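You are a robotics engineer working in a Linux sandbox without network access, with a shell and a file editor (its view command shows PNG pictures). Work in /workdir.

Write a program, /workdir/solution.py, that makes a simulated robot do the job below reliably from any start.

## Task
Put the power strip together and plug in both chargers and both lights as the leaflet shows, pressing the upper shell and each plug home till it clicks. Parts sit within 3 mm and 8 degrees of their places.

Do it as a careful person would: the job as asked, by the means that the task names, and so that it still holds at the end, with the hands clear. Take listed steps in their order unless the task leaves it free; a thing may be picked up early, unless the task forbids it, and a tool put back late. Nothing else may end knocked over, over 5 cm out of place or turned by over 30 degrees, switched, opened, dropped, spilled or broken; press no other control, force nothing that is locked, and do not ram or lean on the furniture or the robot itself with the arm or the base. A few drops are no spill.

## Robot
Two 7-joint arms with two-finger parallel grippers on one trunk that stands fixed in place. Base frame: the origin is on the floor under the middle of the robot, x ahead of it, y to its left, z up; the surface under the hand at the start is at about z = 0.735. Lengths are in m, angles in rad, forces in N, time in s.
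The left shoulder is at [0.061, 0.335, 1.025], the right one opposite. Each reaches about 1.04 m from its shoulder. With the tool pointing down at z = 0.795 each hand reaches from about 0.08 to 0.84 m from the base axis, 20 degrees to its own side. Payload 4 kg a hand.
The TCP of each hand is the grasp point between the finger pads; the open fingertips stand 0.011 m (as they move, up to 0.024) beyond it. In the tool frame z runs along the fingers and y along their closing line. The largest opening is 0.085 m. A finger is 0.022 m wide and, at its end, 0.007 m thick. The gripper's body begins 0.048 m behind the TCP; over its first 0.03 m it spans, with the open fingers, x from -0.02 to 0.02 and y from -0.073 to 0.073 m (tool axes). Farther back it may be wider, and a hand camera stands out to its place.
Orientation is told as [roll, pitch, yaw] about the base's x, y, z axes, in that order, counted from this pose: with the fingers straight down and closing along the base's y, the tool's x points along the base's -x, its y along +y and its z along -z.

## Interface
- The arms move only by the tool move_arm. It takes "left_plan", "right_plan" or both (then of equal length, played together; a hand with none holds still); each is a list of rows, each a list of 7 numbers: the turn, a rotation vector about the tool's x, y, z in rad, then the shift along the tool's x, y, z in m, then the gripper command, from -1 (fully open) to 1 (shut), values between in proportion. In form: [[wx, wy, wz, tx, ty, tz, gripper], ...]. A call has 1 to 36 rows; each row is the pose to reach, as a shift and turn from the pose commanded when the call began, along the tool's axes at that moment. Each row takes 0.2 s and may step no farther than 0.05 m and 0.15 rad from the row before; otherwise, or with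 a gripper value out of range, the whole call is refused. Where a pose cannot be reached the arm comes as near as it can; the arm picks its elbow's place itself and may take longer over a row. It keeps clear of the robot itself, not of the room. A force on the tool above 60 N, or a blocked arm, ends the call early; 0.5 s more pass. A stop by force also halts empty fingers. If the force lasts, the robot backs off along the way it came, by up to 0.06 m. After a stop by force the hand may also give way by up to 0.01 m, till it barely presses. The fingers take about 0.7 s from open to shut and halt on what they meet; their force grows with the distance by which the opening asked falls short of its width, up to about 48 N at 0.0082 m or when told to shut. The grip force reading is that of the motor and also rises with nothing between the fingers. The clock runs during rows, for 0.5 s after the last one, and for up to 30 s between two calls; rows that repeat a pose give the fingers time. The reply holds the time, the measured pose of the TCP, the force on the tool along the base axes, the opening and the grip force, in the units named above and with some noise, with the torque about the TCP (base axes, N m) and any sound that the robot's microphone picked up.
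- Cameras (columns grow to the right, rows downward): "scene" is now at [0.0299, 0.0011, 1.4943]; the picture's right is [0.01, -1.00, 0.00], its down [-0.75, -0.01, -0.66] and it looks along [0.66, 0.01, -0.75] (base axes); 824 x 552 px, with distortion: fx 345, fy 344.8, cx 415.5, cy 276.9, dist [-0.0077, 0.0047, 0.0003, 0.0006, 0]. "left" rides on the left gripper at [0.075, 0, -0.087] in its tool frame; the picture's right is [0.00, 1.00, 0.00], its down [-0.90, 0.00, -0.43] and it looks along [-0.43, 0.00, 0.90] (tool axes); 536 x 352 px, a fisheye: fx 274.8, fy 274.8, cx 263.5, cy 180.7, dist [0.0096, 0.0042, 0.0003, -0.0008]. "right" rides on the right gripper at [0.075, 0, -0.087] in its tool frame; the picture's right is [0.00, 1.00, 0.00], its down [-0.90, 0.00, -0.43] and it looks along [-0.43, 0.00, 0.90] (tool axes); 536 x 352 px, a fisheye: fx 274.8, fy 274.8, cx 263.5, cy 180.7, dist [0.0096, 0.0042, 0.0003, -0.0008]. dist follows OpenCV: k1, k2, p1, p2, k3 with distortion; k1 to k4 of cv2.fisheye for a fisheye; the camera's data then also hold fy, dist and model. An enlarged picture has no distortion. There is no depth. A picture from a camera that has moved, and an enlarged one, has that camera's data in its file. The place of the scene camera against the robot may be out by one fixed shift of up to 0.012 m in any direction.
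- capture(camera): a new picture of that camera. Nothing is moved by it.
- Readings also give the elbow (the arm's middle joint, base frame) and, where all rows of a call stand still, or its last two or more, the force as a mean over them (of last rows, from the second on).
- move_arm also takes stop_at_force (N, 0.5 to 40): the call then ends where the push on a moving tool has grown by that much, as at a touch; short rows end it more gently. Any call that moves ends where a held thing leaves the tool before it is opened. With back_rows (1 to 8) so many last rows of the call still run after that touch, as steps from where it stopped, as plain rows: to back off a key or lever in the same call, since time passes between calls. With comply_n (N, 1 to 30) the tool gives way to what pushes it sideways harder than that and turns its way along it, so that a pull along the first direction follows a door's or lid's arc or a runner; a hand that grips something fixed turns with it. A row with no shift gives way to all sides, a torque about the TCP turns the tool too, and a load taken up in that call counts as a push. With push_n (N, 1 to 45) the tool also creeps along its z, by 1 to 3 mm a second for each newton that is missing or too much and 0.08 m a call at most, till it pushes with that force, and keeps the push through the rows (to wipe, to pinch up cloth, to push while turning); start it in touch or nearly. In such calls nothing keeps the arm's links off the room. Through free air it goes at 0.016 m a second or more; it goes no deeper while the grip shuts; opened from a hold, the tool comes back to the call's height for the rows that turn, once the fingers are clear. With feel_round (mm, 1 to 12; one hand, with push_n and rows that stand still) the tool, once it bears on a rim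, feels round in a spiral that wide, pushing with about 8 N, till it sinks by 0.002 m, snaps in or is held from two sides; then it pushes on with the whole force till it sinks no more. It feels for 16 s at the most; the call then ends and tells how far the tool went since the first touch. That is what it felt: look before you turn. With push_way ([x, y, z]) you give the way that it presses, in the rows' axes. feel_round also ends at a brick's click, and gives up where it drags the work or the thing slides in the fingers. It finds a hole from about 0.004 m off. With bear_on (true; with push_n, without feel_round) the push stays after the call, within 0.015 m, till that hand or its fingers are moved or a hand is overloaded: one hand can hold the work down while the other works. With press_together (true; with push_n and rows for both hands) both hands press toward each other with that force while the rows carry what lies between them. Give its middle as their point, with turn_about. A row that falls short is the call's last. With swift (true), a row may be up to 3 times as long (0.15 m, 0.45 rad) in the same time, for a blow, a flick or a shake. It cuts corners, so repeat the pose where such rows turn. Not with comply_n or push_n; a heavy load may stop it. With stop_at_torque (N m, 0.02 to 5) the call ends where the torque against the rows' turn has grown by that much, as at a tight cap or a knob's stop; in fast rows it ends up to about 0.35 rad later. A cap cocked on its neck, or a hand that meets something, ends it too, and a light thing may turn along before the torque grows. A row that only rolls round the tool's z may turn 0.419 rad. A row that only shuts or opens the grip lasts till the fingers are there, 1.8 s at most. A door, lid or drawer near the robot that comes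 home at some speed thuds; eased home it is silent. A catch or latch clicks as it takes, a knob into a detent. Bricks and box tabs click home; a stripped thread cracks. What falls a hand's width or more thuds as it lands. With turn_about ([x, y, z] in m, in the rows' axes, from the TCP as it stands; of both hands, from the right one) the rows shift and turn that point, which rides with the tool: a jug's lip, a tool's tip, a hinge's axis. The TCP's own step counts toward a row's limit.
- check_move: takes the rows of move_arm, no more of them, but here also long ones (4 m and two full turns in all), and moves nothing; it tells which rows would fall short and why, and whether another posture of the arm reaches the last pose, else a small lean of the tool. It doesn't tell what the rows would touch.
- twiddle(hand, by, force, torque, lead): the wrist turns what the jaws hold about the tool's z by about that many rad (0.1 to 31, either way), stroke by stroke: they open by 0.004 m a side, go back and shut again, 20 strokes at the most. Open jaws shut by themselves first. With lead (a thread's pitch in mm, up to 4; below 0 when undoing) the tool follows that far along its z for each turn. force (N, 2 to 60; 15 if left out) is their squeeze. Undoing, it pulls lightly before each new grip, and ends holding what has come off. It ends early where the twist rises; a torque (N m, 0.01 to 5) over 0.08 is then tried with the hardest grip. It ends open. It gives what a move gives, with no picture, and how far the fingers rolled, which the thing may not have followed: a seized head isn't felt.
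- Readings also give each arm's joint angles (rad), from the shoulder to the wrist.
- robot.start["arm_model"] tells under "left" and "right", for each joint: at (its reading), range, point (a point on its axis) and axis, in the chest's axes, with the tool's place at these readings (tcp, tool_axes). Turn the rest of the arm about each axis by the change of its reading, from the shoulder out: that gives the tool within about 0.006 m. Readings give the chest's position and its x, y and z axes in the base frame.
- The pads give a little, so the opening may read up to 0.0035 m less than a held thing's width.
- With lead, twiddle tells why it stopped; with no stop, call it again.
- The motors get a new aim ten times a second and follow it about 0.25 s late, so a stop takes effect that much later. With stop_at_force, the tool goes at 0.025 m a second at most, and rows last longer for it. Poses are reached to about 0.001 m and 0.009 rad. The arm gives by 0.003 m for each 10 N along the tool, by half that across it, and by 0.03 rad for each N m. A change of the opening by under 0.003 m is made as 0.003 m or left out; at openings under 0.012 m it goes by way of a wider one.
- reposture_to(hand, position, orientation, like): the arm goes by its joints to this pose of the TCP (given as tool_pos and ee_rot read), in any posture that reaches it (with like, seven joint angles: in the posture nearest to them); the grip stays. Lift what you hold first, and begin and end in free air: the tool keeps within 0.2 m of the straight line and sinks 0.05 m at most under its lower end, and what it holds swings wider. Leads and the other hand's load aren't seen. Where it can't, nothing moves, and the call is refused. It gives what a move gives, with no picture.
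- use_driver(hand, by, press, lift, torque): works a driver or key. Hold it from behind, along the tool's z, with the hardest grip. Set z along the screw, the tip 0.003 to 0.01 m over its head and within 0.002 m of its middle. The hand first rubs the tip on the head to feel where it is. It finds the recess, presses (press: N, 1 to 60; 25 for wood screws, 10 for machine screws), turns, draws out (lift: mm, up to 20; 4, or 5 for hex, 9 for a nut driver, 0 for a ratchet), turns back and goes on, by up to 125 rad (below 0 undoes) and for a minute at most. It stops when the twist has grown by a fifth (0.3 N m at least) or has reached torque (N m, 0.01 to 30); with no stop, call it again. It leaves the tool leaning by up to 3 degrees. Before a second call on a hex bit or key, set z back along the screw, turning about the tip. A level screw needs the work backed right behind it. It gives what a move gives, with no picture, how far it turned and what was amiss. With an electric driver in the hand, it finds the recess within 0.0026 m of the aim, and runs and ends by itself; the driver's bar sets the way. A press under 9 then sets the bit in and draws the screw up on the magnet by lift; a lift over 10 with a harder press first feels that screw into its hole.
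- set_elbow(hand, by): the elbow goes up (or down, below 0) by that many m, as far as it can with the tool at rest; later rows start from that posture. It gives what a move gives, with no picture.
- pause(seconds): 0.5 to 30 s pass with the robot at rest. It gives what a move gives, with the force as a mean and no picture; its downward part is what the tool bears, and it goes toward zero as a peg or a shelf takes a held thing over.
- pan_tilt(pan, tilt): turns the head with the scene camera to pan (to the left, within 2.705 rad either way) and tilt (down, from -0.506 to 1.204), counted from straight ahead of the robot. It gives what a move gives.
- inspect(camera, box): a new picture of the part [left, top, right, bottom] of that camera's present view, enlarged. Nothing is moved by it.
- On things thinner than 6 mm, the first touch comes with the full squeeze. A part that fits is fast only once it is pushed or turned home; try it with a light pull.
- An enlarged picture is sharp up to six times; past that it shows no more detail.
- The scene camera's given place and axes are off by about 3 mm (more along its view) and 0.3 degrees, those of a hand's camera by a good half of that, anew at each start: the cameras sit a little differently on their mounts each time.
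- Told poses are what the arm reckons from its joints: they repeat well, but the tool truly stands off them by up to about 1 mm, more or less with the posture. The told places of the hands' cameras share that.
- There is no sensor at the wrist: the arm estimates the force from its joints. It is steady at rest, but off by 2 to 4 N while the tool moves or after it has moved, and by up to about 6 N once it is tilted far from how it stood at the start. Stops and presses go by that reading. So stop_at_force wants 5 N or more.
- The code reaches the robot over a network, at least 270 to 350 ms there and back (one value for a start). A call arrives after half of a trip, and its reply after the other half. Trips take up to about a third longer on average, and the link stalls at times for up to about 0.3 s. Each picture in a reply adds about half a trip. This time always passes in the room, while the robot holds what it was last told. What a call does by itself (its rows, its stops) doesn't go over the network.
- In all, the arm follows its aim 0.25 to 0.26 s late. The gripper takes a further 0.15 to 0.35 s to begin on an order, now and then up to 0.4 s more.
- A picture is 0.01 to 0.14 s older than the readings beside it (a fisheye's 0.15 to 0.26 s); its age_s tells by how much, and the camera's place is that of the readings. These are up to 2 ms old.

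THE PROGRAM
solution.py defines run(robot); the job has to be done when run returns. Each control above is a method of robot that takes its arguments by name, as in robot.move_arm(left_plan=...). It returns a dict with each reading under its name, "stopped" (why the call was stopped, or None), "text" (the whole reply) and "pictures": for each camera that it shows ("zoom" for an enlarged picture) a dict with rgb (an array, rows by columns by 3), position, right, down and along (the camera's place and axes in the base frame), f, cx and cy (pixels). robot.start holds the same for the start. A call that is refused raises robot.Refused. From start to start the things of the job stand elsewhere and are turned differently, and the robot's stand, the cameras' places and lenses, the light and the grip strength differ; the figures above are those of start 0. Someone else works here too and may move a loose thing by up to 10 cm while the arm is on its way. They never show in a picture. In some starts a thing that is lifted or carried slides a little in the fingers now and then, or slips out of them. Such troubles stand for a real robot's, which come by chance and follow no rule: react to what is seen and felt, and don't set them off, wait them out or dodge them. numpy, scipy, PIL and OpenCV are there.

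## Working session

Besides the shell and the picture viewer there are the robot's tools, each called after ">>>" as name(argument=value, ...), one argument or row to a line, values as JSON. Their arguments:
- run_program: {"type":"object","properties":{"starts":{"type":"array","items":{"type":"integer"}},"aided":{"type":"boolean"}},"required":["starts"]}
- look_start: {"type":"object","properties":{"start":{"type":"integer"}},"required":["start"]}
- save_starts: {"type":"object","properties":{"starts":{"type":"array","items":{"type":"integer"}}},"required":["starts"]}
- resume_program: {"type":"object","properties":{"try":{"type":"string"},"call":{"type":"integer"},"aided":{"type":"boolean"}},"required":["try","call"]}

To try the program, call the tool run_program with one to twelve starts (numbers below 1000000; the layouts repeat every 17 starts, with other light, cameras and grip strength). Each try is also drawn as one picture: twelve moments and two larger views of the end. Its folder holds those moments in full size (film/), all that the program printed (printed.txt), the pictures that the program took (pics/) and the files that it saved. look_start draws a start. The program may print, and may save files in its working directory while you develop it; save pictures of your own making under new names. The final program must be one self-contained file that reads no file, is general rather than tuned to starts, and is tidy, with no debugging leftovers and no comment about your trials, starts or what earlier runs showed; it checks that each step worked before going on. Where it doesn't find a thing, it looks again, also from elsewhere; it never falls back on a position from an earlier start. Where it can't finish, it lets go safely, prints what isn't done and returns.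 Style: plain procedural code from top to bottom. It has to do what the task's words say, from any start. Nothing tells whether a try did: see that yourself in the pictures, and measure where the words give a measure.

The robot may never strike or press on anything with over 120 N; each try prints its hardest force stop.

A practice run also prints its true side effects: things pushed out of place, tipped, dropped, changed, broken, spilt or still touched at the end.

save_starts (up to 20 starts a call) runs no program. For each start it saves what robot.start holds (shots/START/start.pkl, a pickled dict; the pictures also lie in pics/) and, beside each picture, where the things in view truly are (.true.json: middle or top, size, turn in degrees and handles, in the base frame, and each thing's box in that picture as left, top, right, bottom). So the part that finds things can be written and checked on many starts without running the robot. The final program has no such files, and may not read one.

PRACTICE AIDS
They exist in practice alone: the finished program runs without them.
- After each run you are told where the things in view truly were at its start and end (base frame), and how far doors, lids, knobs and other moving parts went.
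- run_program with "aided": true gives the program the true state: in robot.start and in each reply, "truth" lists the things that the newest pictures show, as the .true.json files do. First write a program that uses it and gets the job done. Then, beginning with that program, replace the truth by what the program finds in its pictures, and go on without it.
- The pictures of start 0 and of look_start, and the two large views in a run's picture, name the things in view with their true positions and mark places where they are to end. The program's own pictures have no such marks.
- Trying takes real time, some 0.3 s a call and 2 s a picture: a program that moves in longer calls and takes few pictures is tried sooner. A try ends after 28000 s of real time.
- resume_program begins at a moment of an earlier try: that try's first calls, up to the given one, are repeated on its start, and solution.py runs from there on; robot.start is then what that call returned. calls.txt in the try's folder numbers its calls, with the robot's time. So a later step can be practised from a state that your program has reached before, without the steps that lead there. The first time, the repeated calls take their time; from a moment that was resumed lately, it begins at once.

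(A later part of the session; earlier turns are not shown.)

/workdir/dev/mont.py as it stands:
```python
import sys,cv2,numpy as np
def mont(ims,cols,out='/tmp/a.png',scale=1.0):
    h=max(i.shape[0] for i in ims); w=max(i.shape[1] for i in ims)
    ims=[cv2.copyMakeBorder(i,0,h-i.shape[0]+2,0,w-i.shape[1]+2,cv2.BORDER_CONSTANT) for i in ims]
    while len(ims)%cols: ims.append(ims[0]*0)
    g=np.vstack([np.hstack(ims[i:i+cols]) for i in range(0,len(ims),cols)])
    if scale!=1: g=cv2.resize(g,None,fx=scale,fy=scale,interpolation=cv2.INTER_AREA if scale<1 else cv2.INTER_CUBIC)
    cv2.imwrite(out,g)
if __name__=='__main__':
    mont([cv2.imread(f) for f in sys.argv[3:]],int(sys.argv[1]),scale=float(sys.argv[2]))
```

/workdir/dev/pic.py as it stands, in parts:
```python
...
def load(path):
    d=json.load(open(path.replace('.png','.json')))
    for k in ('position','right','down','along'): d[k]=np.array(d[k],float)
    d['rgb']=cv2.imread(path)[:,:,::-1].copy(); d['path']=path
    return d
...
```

View /tmp/a.png

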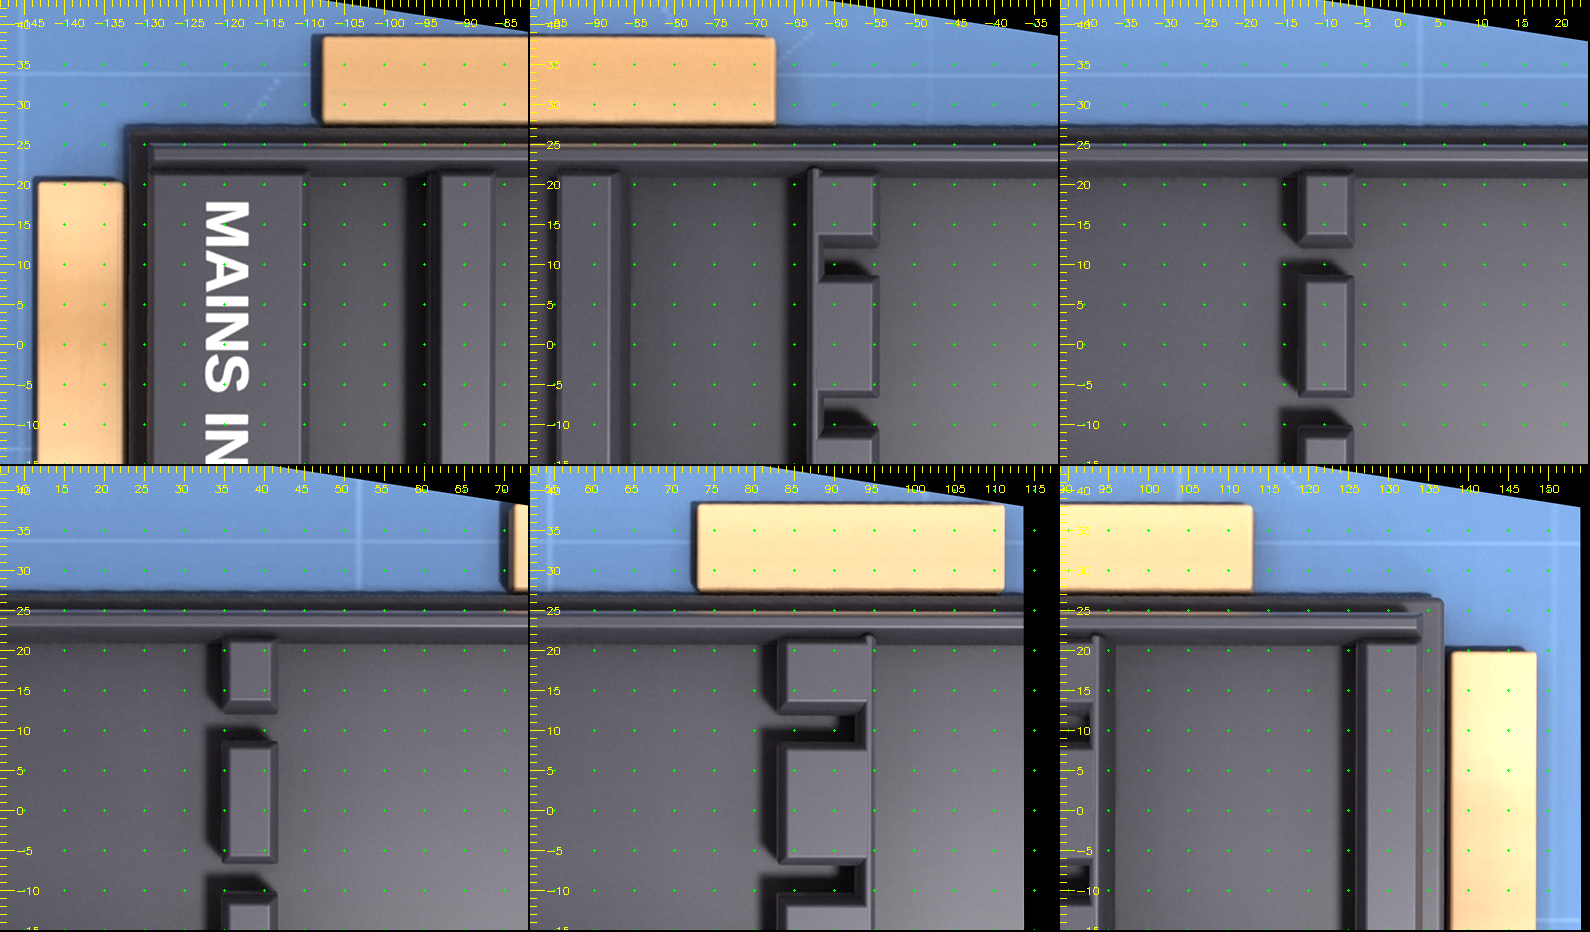

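```bash
mkdir -p /workdir/src; cd /workdir
cat > src/a_geom.py <<'EOF'
import itertools
import re

import cv2
import numpy as np
from scipy.spatial.transform import Rotation

# ---------------------------------------------------------------------------
# Rigid frames. All lengths in this file are millimetres, all angles radians.
# ---------------------------------------------------------------------------

EX, EY, EZ = np.eye(3)
QUARTER = np.pi / 2


def frame(shift=(0, 0, 0), turn=(0, 0, 0)):
    pose = np.eye(4)
    pose[:3, :3] = cv2.Rodrigues(np.array(turn, float))[0]
    pose[:3, 3] = shift
    return pose


def axes_frame(origin, x, y, z):
    pose = np.eye(4)
    pose[:3] = np.array([x, y, z, origin], float).T
    return pose


def inv(pose):
    return axes_frame(-pose[:3, :3].T @ pose[:3, 3], *pose[:3, :3])


def apply(pose, points):
    return np.asarray(points, float) @ pose[:3, :3].T + pose[:3, 3]


def turn_of(pose):
    return Rotation.from_matrix(pose[:3, :3]).as_rotvec()


def moved(pose, shift=(0, 0, 0), turn=(0, 0, 0), about=None):
    """The pose turned about a point (its own origin by default) and shifted, in outer axes."""
    about = pose[:3, 3] if about is None else np.asarray(about, float)
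    return frame(about + shift, turn) @ frame(-about) @ pose


def raised(pose, height):
    return moved(pose, (0, 0, height))


def unit(vector):
    return vector / (np.linalg.norm(vector, axis=-1, keepdims=True) + 1e-12)


def wrap(angle):
    return (angle + np.pi) % (2 * np.pi) - np.pi


# ---------------------------------------------------------------------------
# Shapes: solids (boxes and cylinders, sharp or rounded) and lines drawn on them.
# ---------------------------------------------------------------------------

SIGNS = np.array(list(itertools.product((-1, 1), repeat=3)), float)
BOX_EDGES = [(i, j) for i in range(8) for j in range(i) if np.abs(SIGNS[i] - SIGNS[j]).sum() == 2]


def block(x, y, z, colour=None, radius=0.0, round_section=False, drawn=True):
    """A solid; x and y are a width about zero or a span, z is a span."""
    spans = np.array([(-s / 2, s / 2) if np.isscalar(s) else sorted(s) for s in (x, y, z)], float)
    middle, half = spans.mean(1), (spans[:, 1] - spans[:, 0]) / 2
    if round_section:
        around, up = np.meshgrid(np.linspace(0, 2 * np.pi, 40, endpoint=False), np.linspace(0, QUARTER, 7))
        out = half[0] - radius + radius * np.cos(up)
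        cap = np.stack([out * np.cos(around), out * np.sin(around), half[2] - radius + radius * np.sin(up)], -1)
        skin = np.vstack([cap.reshape(-1, 3), cap.reshape(-1, 3) * (1, 1, -1)])
    elif radius:
        around, up = np.meshgrid(np.linspace(0, QUARTER, 6), np.linspace(0, QUARTER, 6))
        ball = np.stack([np.cos(up) * np.cos(around), np.cos(up) * np.sin(around), np.sin(up)], -1).reshape(-1, 3)
        skin = (SIGNS[:, None] * (half - radius + radius * ball)).reshape(-1, 3)
    else:
        skin = SIGNS * half
    return dict(middle=middle, half=half, radius=radius, round=round_section, colour=colour, drawn=drawn,
                skin=skin + middle)


def loop(points):
    return [(points[i - 1], points[i]) for i in range(len(points))]


def rectangle(x, y, z, length, width):
    return loop([(x + i * length / 2, y + j * width / 2, z) for i, j in ((-1, -1), (1, -1), (1, 1), (-1, 1))])


def circle(x, y, z, radius):
    return loop([(x + radius * np.cos(a), y + radius * np.sin(a), z) for a in np.arange(20) * np.pi / 10])


def shape(solids, lines=()):
    lines = list(lines)
    for solid in solids:
        if solid["drawn"] and not solid["radius"] and not solid["round"]:
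            lines += [(solid["skin"][i], solid["skin"][j]) for i, j in BOX_EDGES]
    return dict(solids=solids, lines=np.array(lines, float).reshape(-1, 2, 3),
                skin=np.vstack([solid["skin"] for solid in solids]))


def distance_to(body, pose, points):
    """Signed distance of points from a shape that stands at a pose."""
    local = apply(inv(pose), points)
    least = np.full(local.shape[:-1], np.inf)
    for solid in body["solids"]:
        over = np.abs(local - solid["middle"])
        half = solid["half"]
        if solid["round"]:
            over, half = np.stack([np.hypot(over[..., 0], over[..., 1]), over[..., 2]], -1), half[1:]
        over = over - half + solid["radius"]
        gap = np.linalg.norm(np.maximum(over, 0), axis=-1) + np.minimum(over.max(-1), 0) - solid["radius"]
        least = np.minimum(least, gap)
    return least


def hidden_by(body, pose, eye, points, owner=None, grow=-0.25):
    """Which points the shape hides from the eye; a point is never hidden by the solid that owns it."""
    back = inv(pose)
    eye = apply(back, eye)
    ray = apply(back, points) - eye
    ray[np.abs(ray) < 1e-9] = 1e-9
    hidden = np.zeros(len(points), bool)
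    for index, solid in enumerate(body["solids"]):
        half = solid["half"] + grow - 0.1 * solid["radius"]
        a, b = (solid["middle"] - half - eye) / ray, (solid["middle"] + half - eye) / ray
        enter, leave = np.minimum(a, b).max(1), np.maximum(a, b).min(1)
        hit = (enter < leave) & (enter < 1) & (leave > 0)
        hidden |= hit if owner is None else hit & (owner != index)
    return hidden

EOF
cat > src/c_fit.py <<'EOF'

# ---------------------------------------------------------------------------
# Fitting shapes to the edges in pictures.
# ---------------------------------------------------------------------------

def project(view, points):
    """Pixels of points given in the camera's frame."""
    return points[..., :2] / np.maximum(points[..., 2:], 1.0) * view["f"] + view["centre"]


def outline(body, pose, view, covers, spacing):
    """Points and directions (in the shape's frame) along the edges that the camera can see.

    The pose of the shape and of the things that may cover it are given in the camera's frame.
    """
    lines, owners = [body["lines"]], [np.full(len(body["lines"]), -1)]
    for index, solid in enumerate(body["solids"]):
        if solid["drawn"] and (solid["radius"] or solid["round"]):
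            pixels = project(view, apply(pose, solid["skin"])).astype(np.float32)
            rim = solid["skin"][cv2.convexHull(pixels, returnPoints=False)[:, 0]]
            lines.append(np.stack([rim, np.roll(rim, 1, 0)], 1))
            owners.append(np.full(len(rim), index))
    lines, owners = np.vstack(lines), np.concatenate(owners)
    ends = project(view, apply(pose, lines))
    lengths = np.minimum(np.linalg.norm(ends[:, 1] - ends[:, 0], axis=1), 3000)
    run = np.cumsum(lengths)
    marks = np.arange(spacing / 2, run[-1], spacing)
    which = np.searchsorted(run, marks)
    share = 1 - (run[which] - marks) / lengths[which]
    along = lines[which, 1] - lines[which, 0]
    points = lines[which, 0] + share[:, None] * along
    seen = apply(pose, points)
    pixels = project(view, seen)
    keep = (seen[:, 2] > 20) & (pixels > 4).all(1) & (pixels < np.array(view["image"].shape[1::-1]) - 5).all(1)
    points, along, seen, owners = points[keep], along[keep], seen[keep], owners[which][keep]
    keep = ~hidden_by(body, pose, np.zeros(3), seen, owners)
    for cover, cover_pose, grow in covers:
        keep &= ~hidden_by(cover, cover_pose, np.zeros(3), seen, grow=grow)
    return points[keep], unit(along[keep])


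def edges_near(view, pixels, normals, reach):
    """Offsets along the normals, and strengths, of the clearest edges within reach of the pixels."""
    steps = np.arange(-reach - 2, reach + 3, dtype=np.float32)
    sideways = normals[:, ::-1] * (1, -1)
    profile = 0
    for aside in (-2, 0, 2):
        grid = ((pixels + aside * sideways)[:, None] + steps[:, None] * normals[:, None]).astype(np.float32)
        profile = profile + cv2.remap(view["image"], grid[..., 0], grid[..., 1], cv2.INTER_LINEAR,
                                      borderMode=cv2.BORDER_REPLICATE) / 3
    slope = np.linalg.norm(profile[:, 2:] - profile[:, :-2], axis=2)
    before, here, after = slope[:, :-2], slope[:, 1:-1], slope[:, 2:]
    strength = np.where((here >= before) & (here > after), here, 0)
    offset = steps[2:-2] + 0.5 * (before - after) / np.minimum(before - 2 * here + after, -1e-6)
    best = np.argsort(-strength, axis=1)[:, :4]
    strength, offset = np.take_along_axis(strength, best, 1), np.take_along_axis(offset, best, 1)
    strength = np.where(strength > np.maximum(EDGE_STRENGTH, 0.2 * strength[:, :1]), strength, 0)
    return np.where(strength > 0, offset, 1e3), strength


def fit_edges(body, views, place, spread, covers=None, reaches=(4, 2, 1, 0.6), spacing=5):
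    """Finds the numbers x for which the shape, standing at place(x, view), lies on the pictures' edges.

    spread tells how far each number may be from zero beforehand. Returns x, its remaining spread and
    the share of the visible outline that lies on an edge.
    """
    spread = np.array(spread, float)
    x, left, share = np.zeros(len(spread)), spread, 0.0
    for reach in reaches:
        matches = []
        for view in views:
            pose = place(x, view)
            points, along = outline(body, pose, view, covers(view) if covers else (), spacing)
            if len(points) < 5:
                continue
            seen = apply(pose, points)
            pixels = project(view, seen)
            normals = unit(project(view, apply(pose, points + 0.1 * along)) - pixels)[:, ::-1] * (1, -1)
            scale = view["f"] / np.median(seen[:, 2])
            offsets, strengths = edges_near(view, pixels, normals, int(max(3, reach * scale)))
            matches.append((view, points, pixels, normals, offsets, strengths, scale))
        if not matches:
            return x, spread, 0.0
        for width in (0.7, 0.5, 0.35, 0.25):
            normal, pull, hits = np.diag(spread ** -2), -x / spread ** 2, []
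            for view, points, pixels, normals, offsets, strengths, scale in matches:
                def across(numbers):
                    return ((project(view, apply(place(numbers, view), points)) - pixels) * normals).sum(1)
                now = across(x)
                slopes = np.stack([(across(x + 1e-4 * step) - now) / 1e-4 for step in np.eye(len(x))], 1)
                misses = offsets - now[:, None]
                weights = np.minimum(strengths / (4 * EDGE_STRENGTH), 1) * np.exp(
                    -0.5 * (misses / max(width * reach * scale, 0.8)) ** 2)
                choice = (weights * np.sqrt(strengths)).argmax(1)[:, None]
                miss, weight = np.take_along_axis(misses, choice, 1)[:, 0], np.take_along_axis(weights, choice, 1)[:, 0]
                weight = weight / (2.5 + 0.3 * scale) ** 2
                normal += slopes.T @ (slopes * weight[:, None])
                pull += slopes.T @ (weight * miss)
                hits.append(np.abs(misses).min(1) < max(1.2, 0.35 * scale))
            x = x + np.linalg.solve(normal, pull)
        left, share = np.sqrt(np.diag(np.linalg.inv(normal))), np.concatenate(hits).mean()
    return x, left, share


EDGE_STRENGTH = 4.0


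def make_view(picture, mount_error=np.eye(4)):
    """An enlarged picture, ready for fitting."""
    turn = Rotation.from_matrix(np.array([picture["right"], picture["down"], picture["along"]]).T).as_rotvec()
    told = frame(1000 * np.array(picture["position"]), turn)
    rgb = np.asarray(picture["rgb"], np.float32)
    image = cv2.GaussianBlur(np.sqrt(rgb + 8) * 16, (0, 0), 0.9)
    return dict(rgb=rgb, image=image, told=told, pose=told @ mount_error, f=picture["f"],
                centre=np.array([picture["cx"], picture["cy"]]))

EOF
cat > dev/dv.py <<'EOF'
import sys,json,glob
sys.path.insert(0,'/workdir/dev')
for _f in ('a_geom','b_models','c_fit'):
    import os
    if os.path.exists(f'/workdir/src/{_f}.py'): exec(open(f'/workdir/src/{_f}.py').read())
from pic import load
from mont import mont
np.set_printoptions(precision=2,suppress=True,linewidth=170)
def V(run,n,err=np.eye(4)):
    return make_view(load(glob.glob(f'/workdir/runs/{run:03d}_*/pics/{n:03d}_zoom.png')[0]),err)
def draw(view,items,im=None,covers=(),s=1):
    if im is None: im=cv2.resize(view['rgb'][:,:,::-1].astype(np.uint8),None,fx=s,fy=s,interpolation=cv2.INTER_CUBIC)
    for body,pose in items:
        pc=inv(view['pose'])@pose
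        pts,_=outline(body,pc,view,covers,6/s)
        for u in project(view,apply(pc,pts)):
            u=(u+0.5)*s-0.5
            cv2.circle(im,(int(round(u[0]*8)),int(round(u[1]*8))),7,(0,255,0),-1,cv2.LINE_AA,3)
    return im
def six(x): return frame(x[:3],np.array(x[3:6])/100)
def fit_dims(make,dims,dspread,views,place,spread,rounds=(2,1.2,0.8,0.6,0.5),verbose=True):
    """fit dimension dict together with pose numbers"""
    from scipy.spatial import cKDTree
    names=list(dspread); n=len(spread)
    sp=np.r_[spread,[dspread[k] for k in names]]; x=np.zeros(len(sp))
    def body(x):
        d=dict(dims); d.update({k:dims[k]+x[n+i] for i,k in enumerate(names)}); return make(**d),d
    def curves(b,x,v,spc):
        pose=place(x[:n],v); p,a=outline(b,pose,v,(),spc)
        px=project(v,apply(pose,p)); nm=unit(project(v,apply(pose,p+0.1*a))-px)[:,::-1]*(1,-1)
        return px,nm,v['f']/np.median(apply(pose,p)[:,2])
    for reach in rounds:
        b,d=body(x); Q=[]
        for v in views:
            px,nm,sc=curves(b,x,v,4); off,st=edges_near(v,px,nm,int(max(3,reach*sc)))
            w=np.minimum(st/16,1)*np.exp(-0.5*(off/(0.5*reach*sc))**2); c=(w*np.sqrt(st)).argmax(1); i=np.arange(len(c))
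            ok=w[i,c]>0.02; Q.append((px[ok],nm[ok],off[i,c][ok],w[i,c][ok],sc))
        def res(x):
            b,_=body(x); out=[]
            for v,(p0,n0,off,w,sc) in zip(views,Q):
                px,nm,_=curves(b,x,v,1.0)
                _,j=cKDTree(np.c_[px,8*nm[:,0]**2,8*nm[:,0]*nm[:,1]]).query(np.c_[p0,8*n0[:,0]**2,8*n0[:,0]*n0[:,1]])
                sg=np.sign((nm[j]*n0).sum(1))
                out.append(((p0+off[:,None]*n0-px[j])*nm[j]).sum(1)*sg/sc)
            return np.concatenate(out)
        r=res(x); J=np.stack([(res(x+0.05*e)-r)/0.05 for e in np.eye(len(x))],1)
        w=np.concatenate([q[3] for q in Q])*(np.abs(J).max(1)<6)/0.3**2
        H=J.T@(J*w[:,None])+np.diag(sp**-2.); x=x-np.linalg.solve(H,J.T@(w*r)+x/sp**2)
    b,d=body(x); sd=np.sqrt(np.diag(np.linalg.inv(H)))
    if verbose: print('rms',np.sqrt((w*r*r).sum()/w.sum()).round(3),'x',x[:n],' '.join(f'{k}={d[k]:.2f}({sd[n+i]:.2f})' for i,k in enumerate(names)))
    return b,x[:n],d
EOF
cat > /tmp/t.py <<'EOF'
exec(open('/workdir/dev/dv.py').read())
def jig(h=4,x0=70,x1=110,y0=27.5,y1=39.5,e0=135.5,e1=147.5,ew=40,L=270,W=54,t=2.5):
    s=[block((i*x0,i*x1),(j*y0,j*y1),(0,h)) for i in (-1,1) for j in (-1,1)]+[block((i*e0,i*e1),ew,(0,h)) for i in (-1,1)]
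    s+=[block(L,W,(0,t)),block(265,49,(0,12),drawn=False)]
    return shape(s)
S=frame((610,40,744),(0,0,-QUARTER))
for run,ns in ((5,(54,56,58,61,63,65)),(4,(4,7,9,11,14))):
    vs=[V(run,n) for n in ns]
    def place(x,v):
        i=[id(u) for u in vs].index(id(v))
        return inv(v['told']@six(x))@frame(x[6+3*i:9+3*i])@S
    sp=[3,3,3,.3,.3,.3]+[0.3]*(3*len(vs))
    x,l,sh=fit_edges(jig(),vs,place,sp); print(x,sh)
    x0=x
    b,x,d=fit_dims(jig,dict(h=4,x0=70,x1=110,y0=27.5,y1=39.5,e0=135.5,e1=147.5,ew=40,t=2.5),dict(h=2,x0=1,x1=1,y0=1,y1=1,e0=1,e1=1,ew=1,t=1),vs,lambda x,v:place(x+x0,v),sp)
    x=x+x0; print(x[:6])
    if run==5: ims=[draw(v,[(b,v['pose']@place(x,v))]) for v in (vs[0],vs[5])]
    else: ims+=[draw(v,[(b,v['pose']@place(x,v))]) for v in (vs[0],)]
mont(ims,3)
EOF
time python3 /tmp/t.py
```

```text
[ 0.01  1.27 -0.31 -0.03  0.12 -0.27  0.16  0.32  0.03  0.03 -0.62 -0.08  0.06 -0.   -0.08  0.06 -0.17 -0.02 -0.1  -0.89  0.11 -0.2   1.35  0.03] 0.7691863819965378
rms 0.114 x [-0.35  0.5  -1.1  -0.38  0.2   0.08  0.04  0.18  0.04  0.03  0.41  0.24  0.03 -0.    0.26  0.04  0.34  0.17  0.03  0.22  0.15 -0.02  0.56  0.22] h=4.84(0.11) x0=69.93(0.08) x1=110.26(0.05) y0=27.69(0.04) y1=39.01(0.06) e0=135.31(0.04) e1=147.56(0.05) ew=39.02(0.16) t=3.40(0.20)
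[-0.34  1.77 -1.41 -0.42  0.32 -0.19]
[-0.09 -1.21  3.27 -0.15  0.05  0.31 -0.32 -0.22 -0.07  0.05  0.23  0.06  0.18 -0.09  0.21  0.11  0.16  0.27 -0.02 -0.07 -0.45] 0.7438192668371697
rms 0.151 x [ 0.64  1.03  0.11  0.63 -0.16 -0.08 -0.31 -0.25 -0.13  0.05  0.    0.23  0.06 -0.71  0.17  0.09  0.74  0.52  0.2   0.15  0.48] h=3.22(0.08) x0=70.45(0.03) x1=109.79(0.03) y0=27.67(0.02) y1=38.64(0.03) e0=135.57(0.05) e1=146.47(0.05) ew=39.87(0.05) t=2.69(0.06)
[ 0.55 -0.18  3.38  0.48 -0.1   0.23]
real	0m12.950s
user	0m21.131s
sys	0m0.182s
```

View /tmp/a.png

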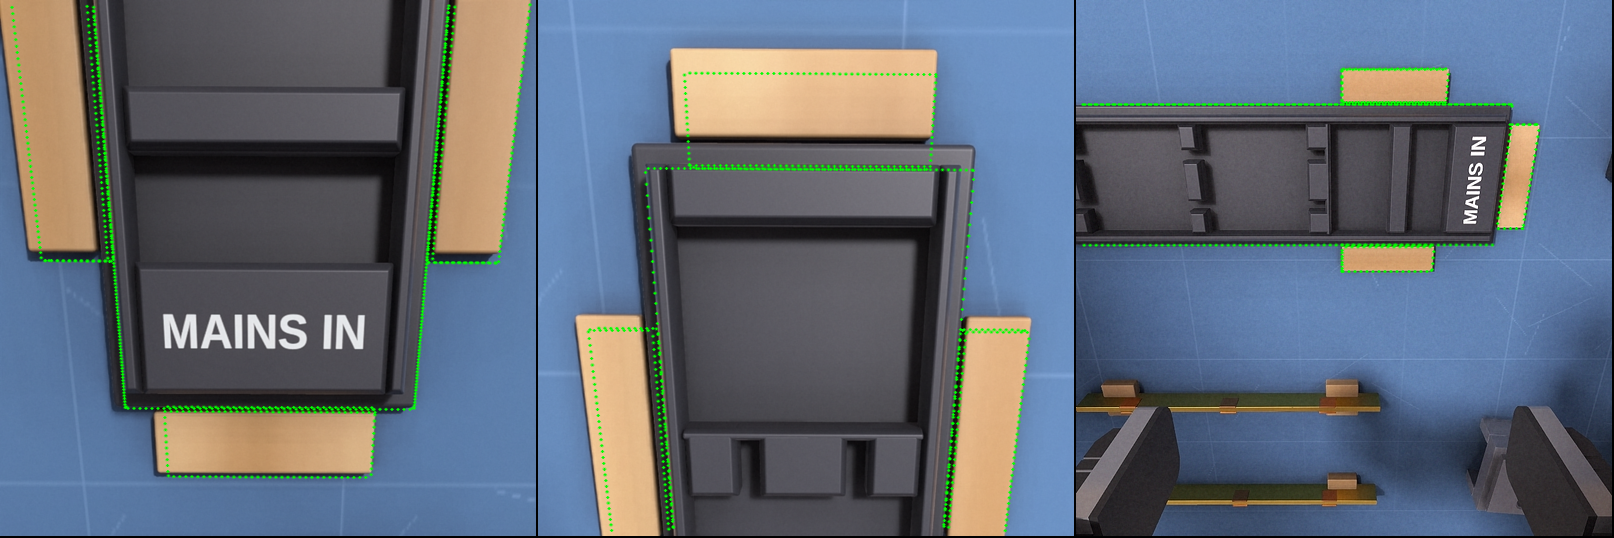

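```bash
cd /workdir; cat > /tmp/t.py <<'EOF'
exec(open('/workdir/dev/dv.py').read())
import pickle
def pj(p,X):
    v=(np.array(X)-p['position'])@np.array([p['right'],p['down'],p['along']]).T
    if p['model']=='fisheye':
        th=np.arctan2(np.hypot(v[0],v[1]),v[2]); ph=np.arctan2(v[1],v[0]); th*=1+0.0096*th*th
        return np.array([p['cx']+p['f']*th*np.cos(ph),p['cy']+p['f']*th*np.sin(ph)])
    return v[:2]/v[2]*p['f']+[p['cx'],p['cy']]
ims=[]
for s in range(17):
    d=pickle.load(open(f'shots/{s}/start.pkl','rb'))
    y0=[t for t in json.load(open(f'shots/{s}/pics/000_scene.true.json'))['things'] if t['name']=='lower shell'][0]['centre'][1]
    line=f'{s:2d}'
    for c in ('scene','left','right'):
        p=d['pictures'][c]
        for X in ([0.55,y0-0.05,0.744],[0.49,y0,0.735]):
            u=pj(p,X).round().astype(int); q=np.median(p['rgb'][u[1]-1:u[1]+2,u[0]-3:u[0]+4].reshape(-1,3),0)
            line+=' %3d %5.2f %5.2f |'%(q[1],np.log((q[0]+4)/(q[1]+4)),np.log((q[2]+4)/(q[1]+4)))
        line+='|'
    print(line)
    ims.append(d['pictures']['right']['rgb'][80:320,100:480,::-1])
mont(ims[:16],4)
EOF
python3 /tmp/t.py
```

```text
 0  71 -0.27  0.31 | 130  0.21 -0.26 || 104 -0.26  0.31 | 189  0.20 -0.21 || 109 -0.22  0.30 | 199  0.22 -0.24 ||
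 1  70 -0.26  0.31 | 152  0.19 -0.22 ||  90 -0.11  0.24 | 191  0.28 -0.28 || 107 -0.24  0.31 | 222  0.14 -0.21 ||
 2  98 -0.31  0.35 | 150  0.16 -0.19 || 137 -0.25  0.27 | 210  0.19 -0.22 || 124 -0.28  0.29 | 178  0.17 -0.21 ||
 3  75 -0.28  0.33 | 133  0.20 -0.24 || 114 -0.24  0.29 | 202  0.20 -0.21 || 105 -0.26  0.29 | 185  0.20 -0.23 ||
 4  70 -0.24  0.33 | 143  0.21 -0.24 ||  80 -0.24  0.31 | 171  0.20 -0.21 || 102 -0.27  0.31 | 201  0.17 -0.22 ||
 5  90 -0.20  0.26 | 117  0.29 -0.28 ||  98 -0.26  0.30 | 142  0.21 -0.23 || 117 -0.21  0.27 | 156  0.24 -0.25 ||
 6  81 -0.24  0.30 | 154  0.22 -0.20 || 102 -0.27  0.31 | 200  0.17 -0.20 || 104 -0.28  0.32 | 194  0.18 -0.23 ||
 7  83 -0.26  0.30 | 137  0.22 -0.26 || 125 -0.26  0.29 | 209  0.18 -0.21 || 122 -0.25  0.28 | 188  0.19 -0.22 ||
 8  96 -0.27  0.32 | 153  0.20 -0.20 || 127 -0.28  0.30 | 204  0.18 -0.18 || 123 -0.25  0.28 | 187  0.17 -0.22 ||
 9  83 -0.25  0.25 | 142  0.24 -0.27 || 114 -0.24  0.26 | 192  0.19 -0.25 ||  98 -0.26  0.30 | 165  0.18 -0.23 ||
10  69 -0.28  0.30 | 149  0.17 -0.24 ||  71 -0.24  0.31 | 162  0.20 -0.22 ||  79 -0.29  0.33 | 169  0.15 -0.21 ||
11  90 -0.23  0.29 | 156  0.23 -0.25 || 124 -0.25  0.30 | 212  0.17 -0.19 || 131 -0.25  0.30 | 218  0.15 -0.21 ||
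12  88 -0.29  0.32 | 136  0.18 -0.23 || 130 -0.30  0.30 | 195  0.14 -0.20 || 140 -0.24  0.26 | 197  0.19 -0.23 ||
13  94 -0.27  0.31 | 149  0.21 -0.23 || 123 -0.29  0.30 | 191  0.15 -0.21 || 146 -0.26  0.29 | 221  0.14 -0.21 ||
14  86 -0.25  0.31 | 137  0.23 -0.26 || 124 -0.28  0.29 | 191  0.16 -0.20 || 157 -0.31  0.31 | 232  0.09 -0.19 ||
15  76 -0.22  0.26 | 138  0.26 -0.26 || 124 -0.22  0.27 | 221  0.14 -0.23 || 109 -0.23  0.27 | 185  0.22 -0.25 ||
16  76 -0.24  0.33 | 138  0.23 -0.26 || 111 -0.25  0.30 | 193  0.19 -0.21 || 136 -0.22  0.28 | 226  0.12 -0.24 ||
```

View /tmp/a.png

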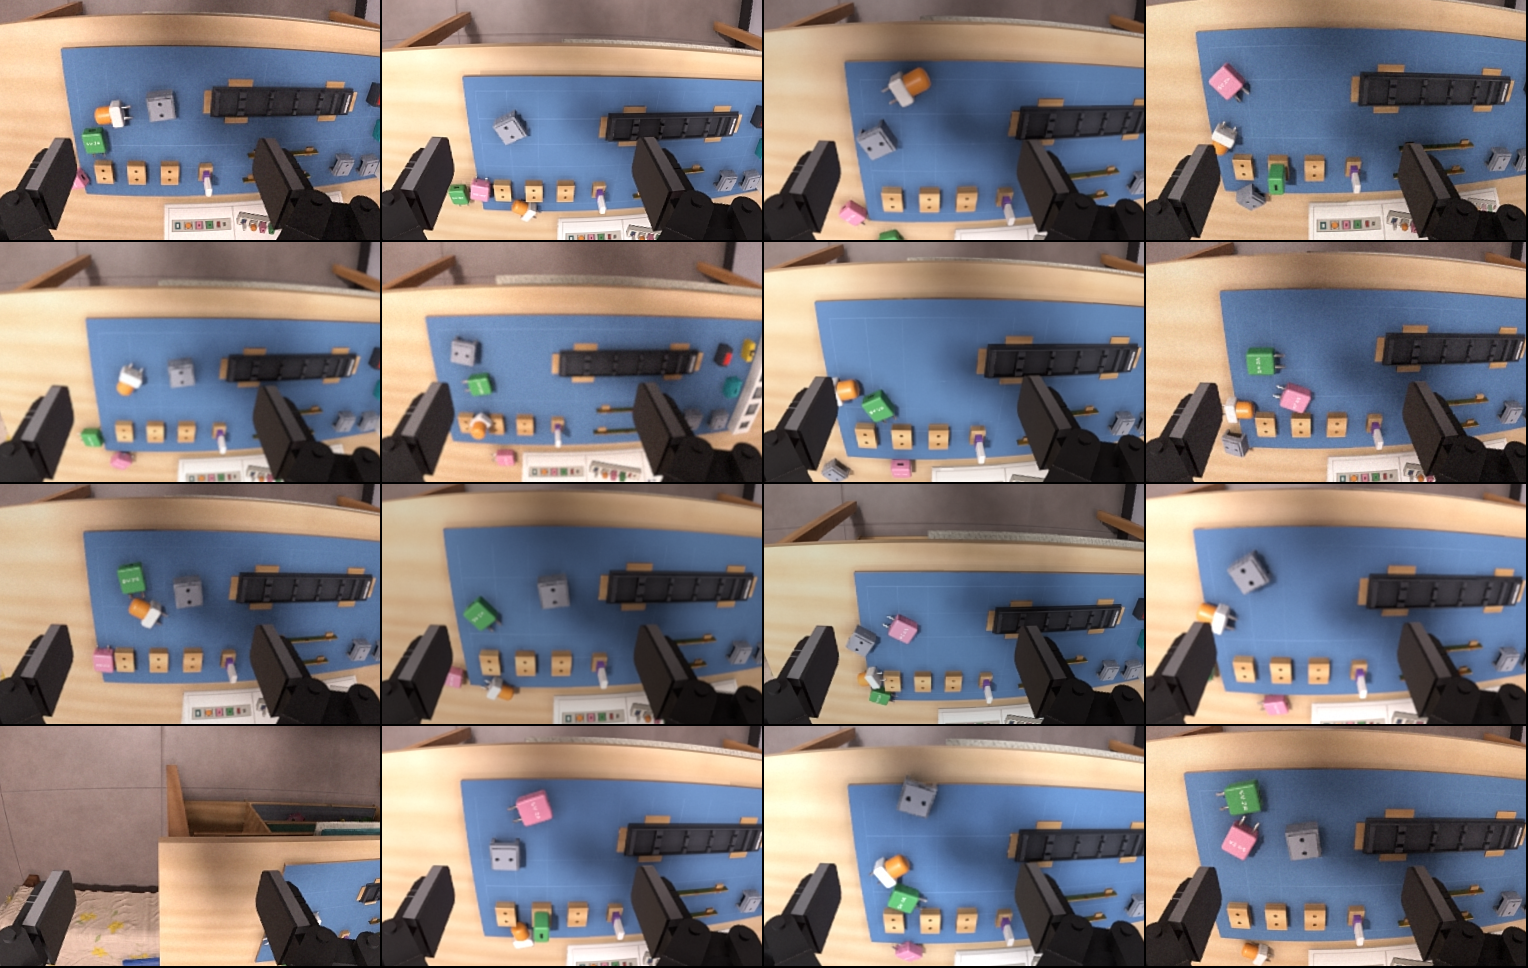

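```bash
cd /workdir; cat > /tmp/t.py <<'EOF'
exec(open('/workdir/dev/dv.py').read())
def plot(fs,S=250):
    im=np.full((700,800,3),255,np.uint8); rng=np.random.default_rng(0)
    for f in fs:
        a=cv2.GaussianBlur(cv2.imread(f).astype(np.float32),(0,0),1.5)
        g=np.linalg.norm(cv2.Laplacian(a,-1,ksize=3),axis=2)+np.linalg.norm(cv2.Sobel(a,-1,1,0),axis=2)/3+np.linalg.norm(cv2.Sobel(a,-1,0,1),axis=2)/3
        p=a[g<14]; p=p[p.max(1)>35]; p=p[rng.integers(0,len(p),20000)]
        u=np.log((p[:,2]+8)/(p[:,1]+8)); v=np.log((p[:,0]+8)/(p[:,1]+8))
        x=(300+u*S).astype(int); y=(250-v*S).astype(int); ok=(x>=0)&(x<800)&(y>=0)&(y<700)
        im[y[ok],x[ok]]=p[ok]
    for t in np.arange(-1.6,2,0.2):
        cv2.putText(im,'%.1f'%t,(int(300+t*S)-10,695),0,0.35,(0,0,0)); cv2.putText(im,'%.1f'%t,(0,int(250-t*S)+3),0,0.35,(0,0,0))
        for s in np.arange(-1.6,2,0.2): cv2.circle(im,(int(300+t*S),int(250-s*S)),1,(0,0,255),-1)
    return im
mont([plot(sorted(glob.glob('runs/005*/pics/*zoom.png'))),plot(sorted(glob.glob('runs/002*/pics/*zoom.png'))[7:])],2)
EOF
python3 /tmp/t.py
```

```text
(no output)
```

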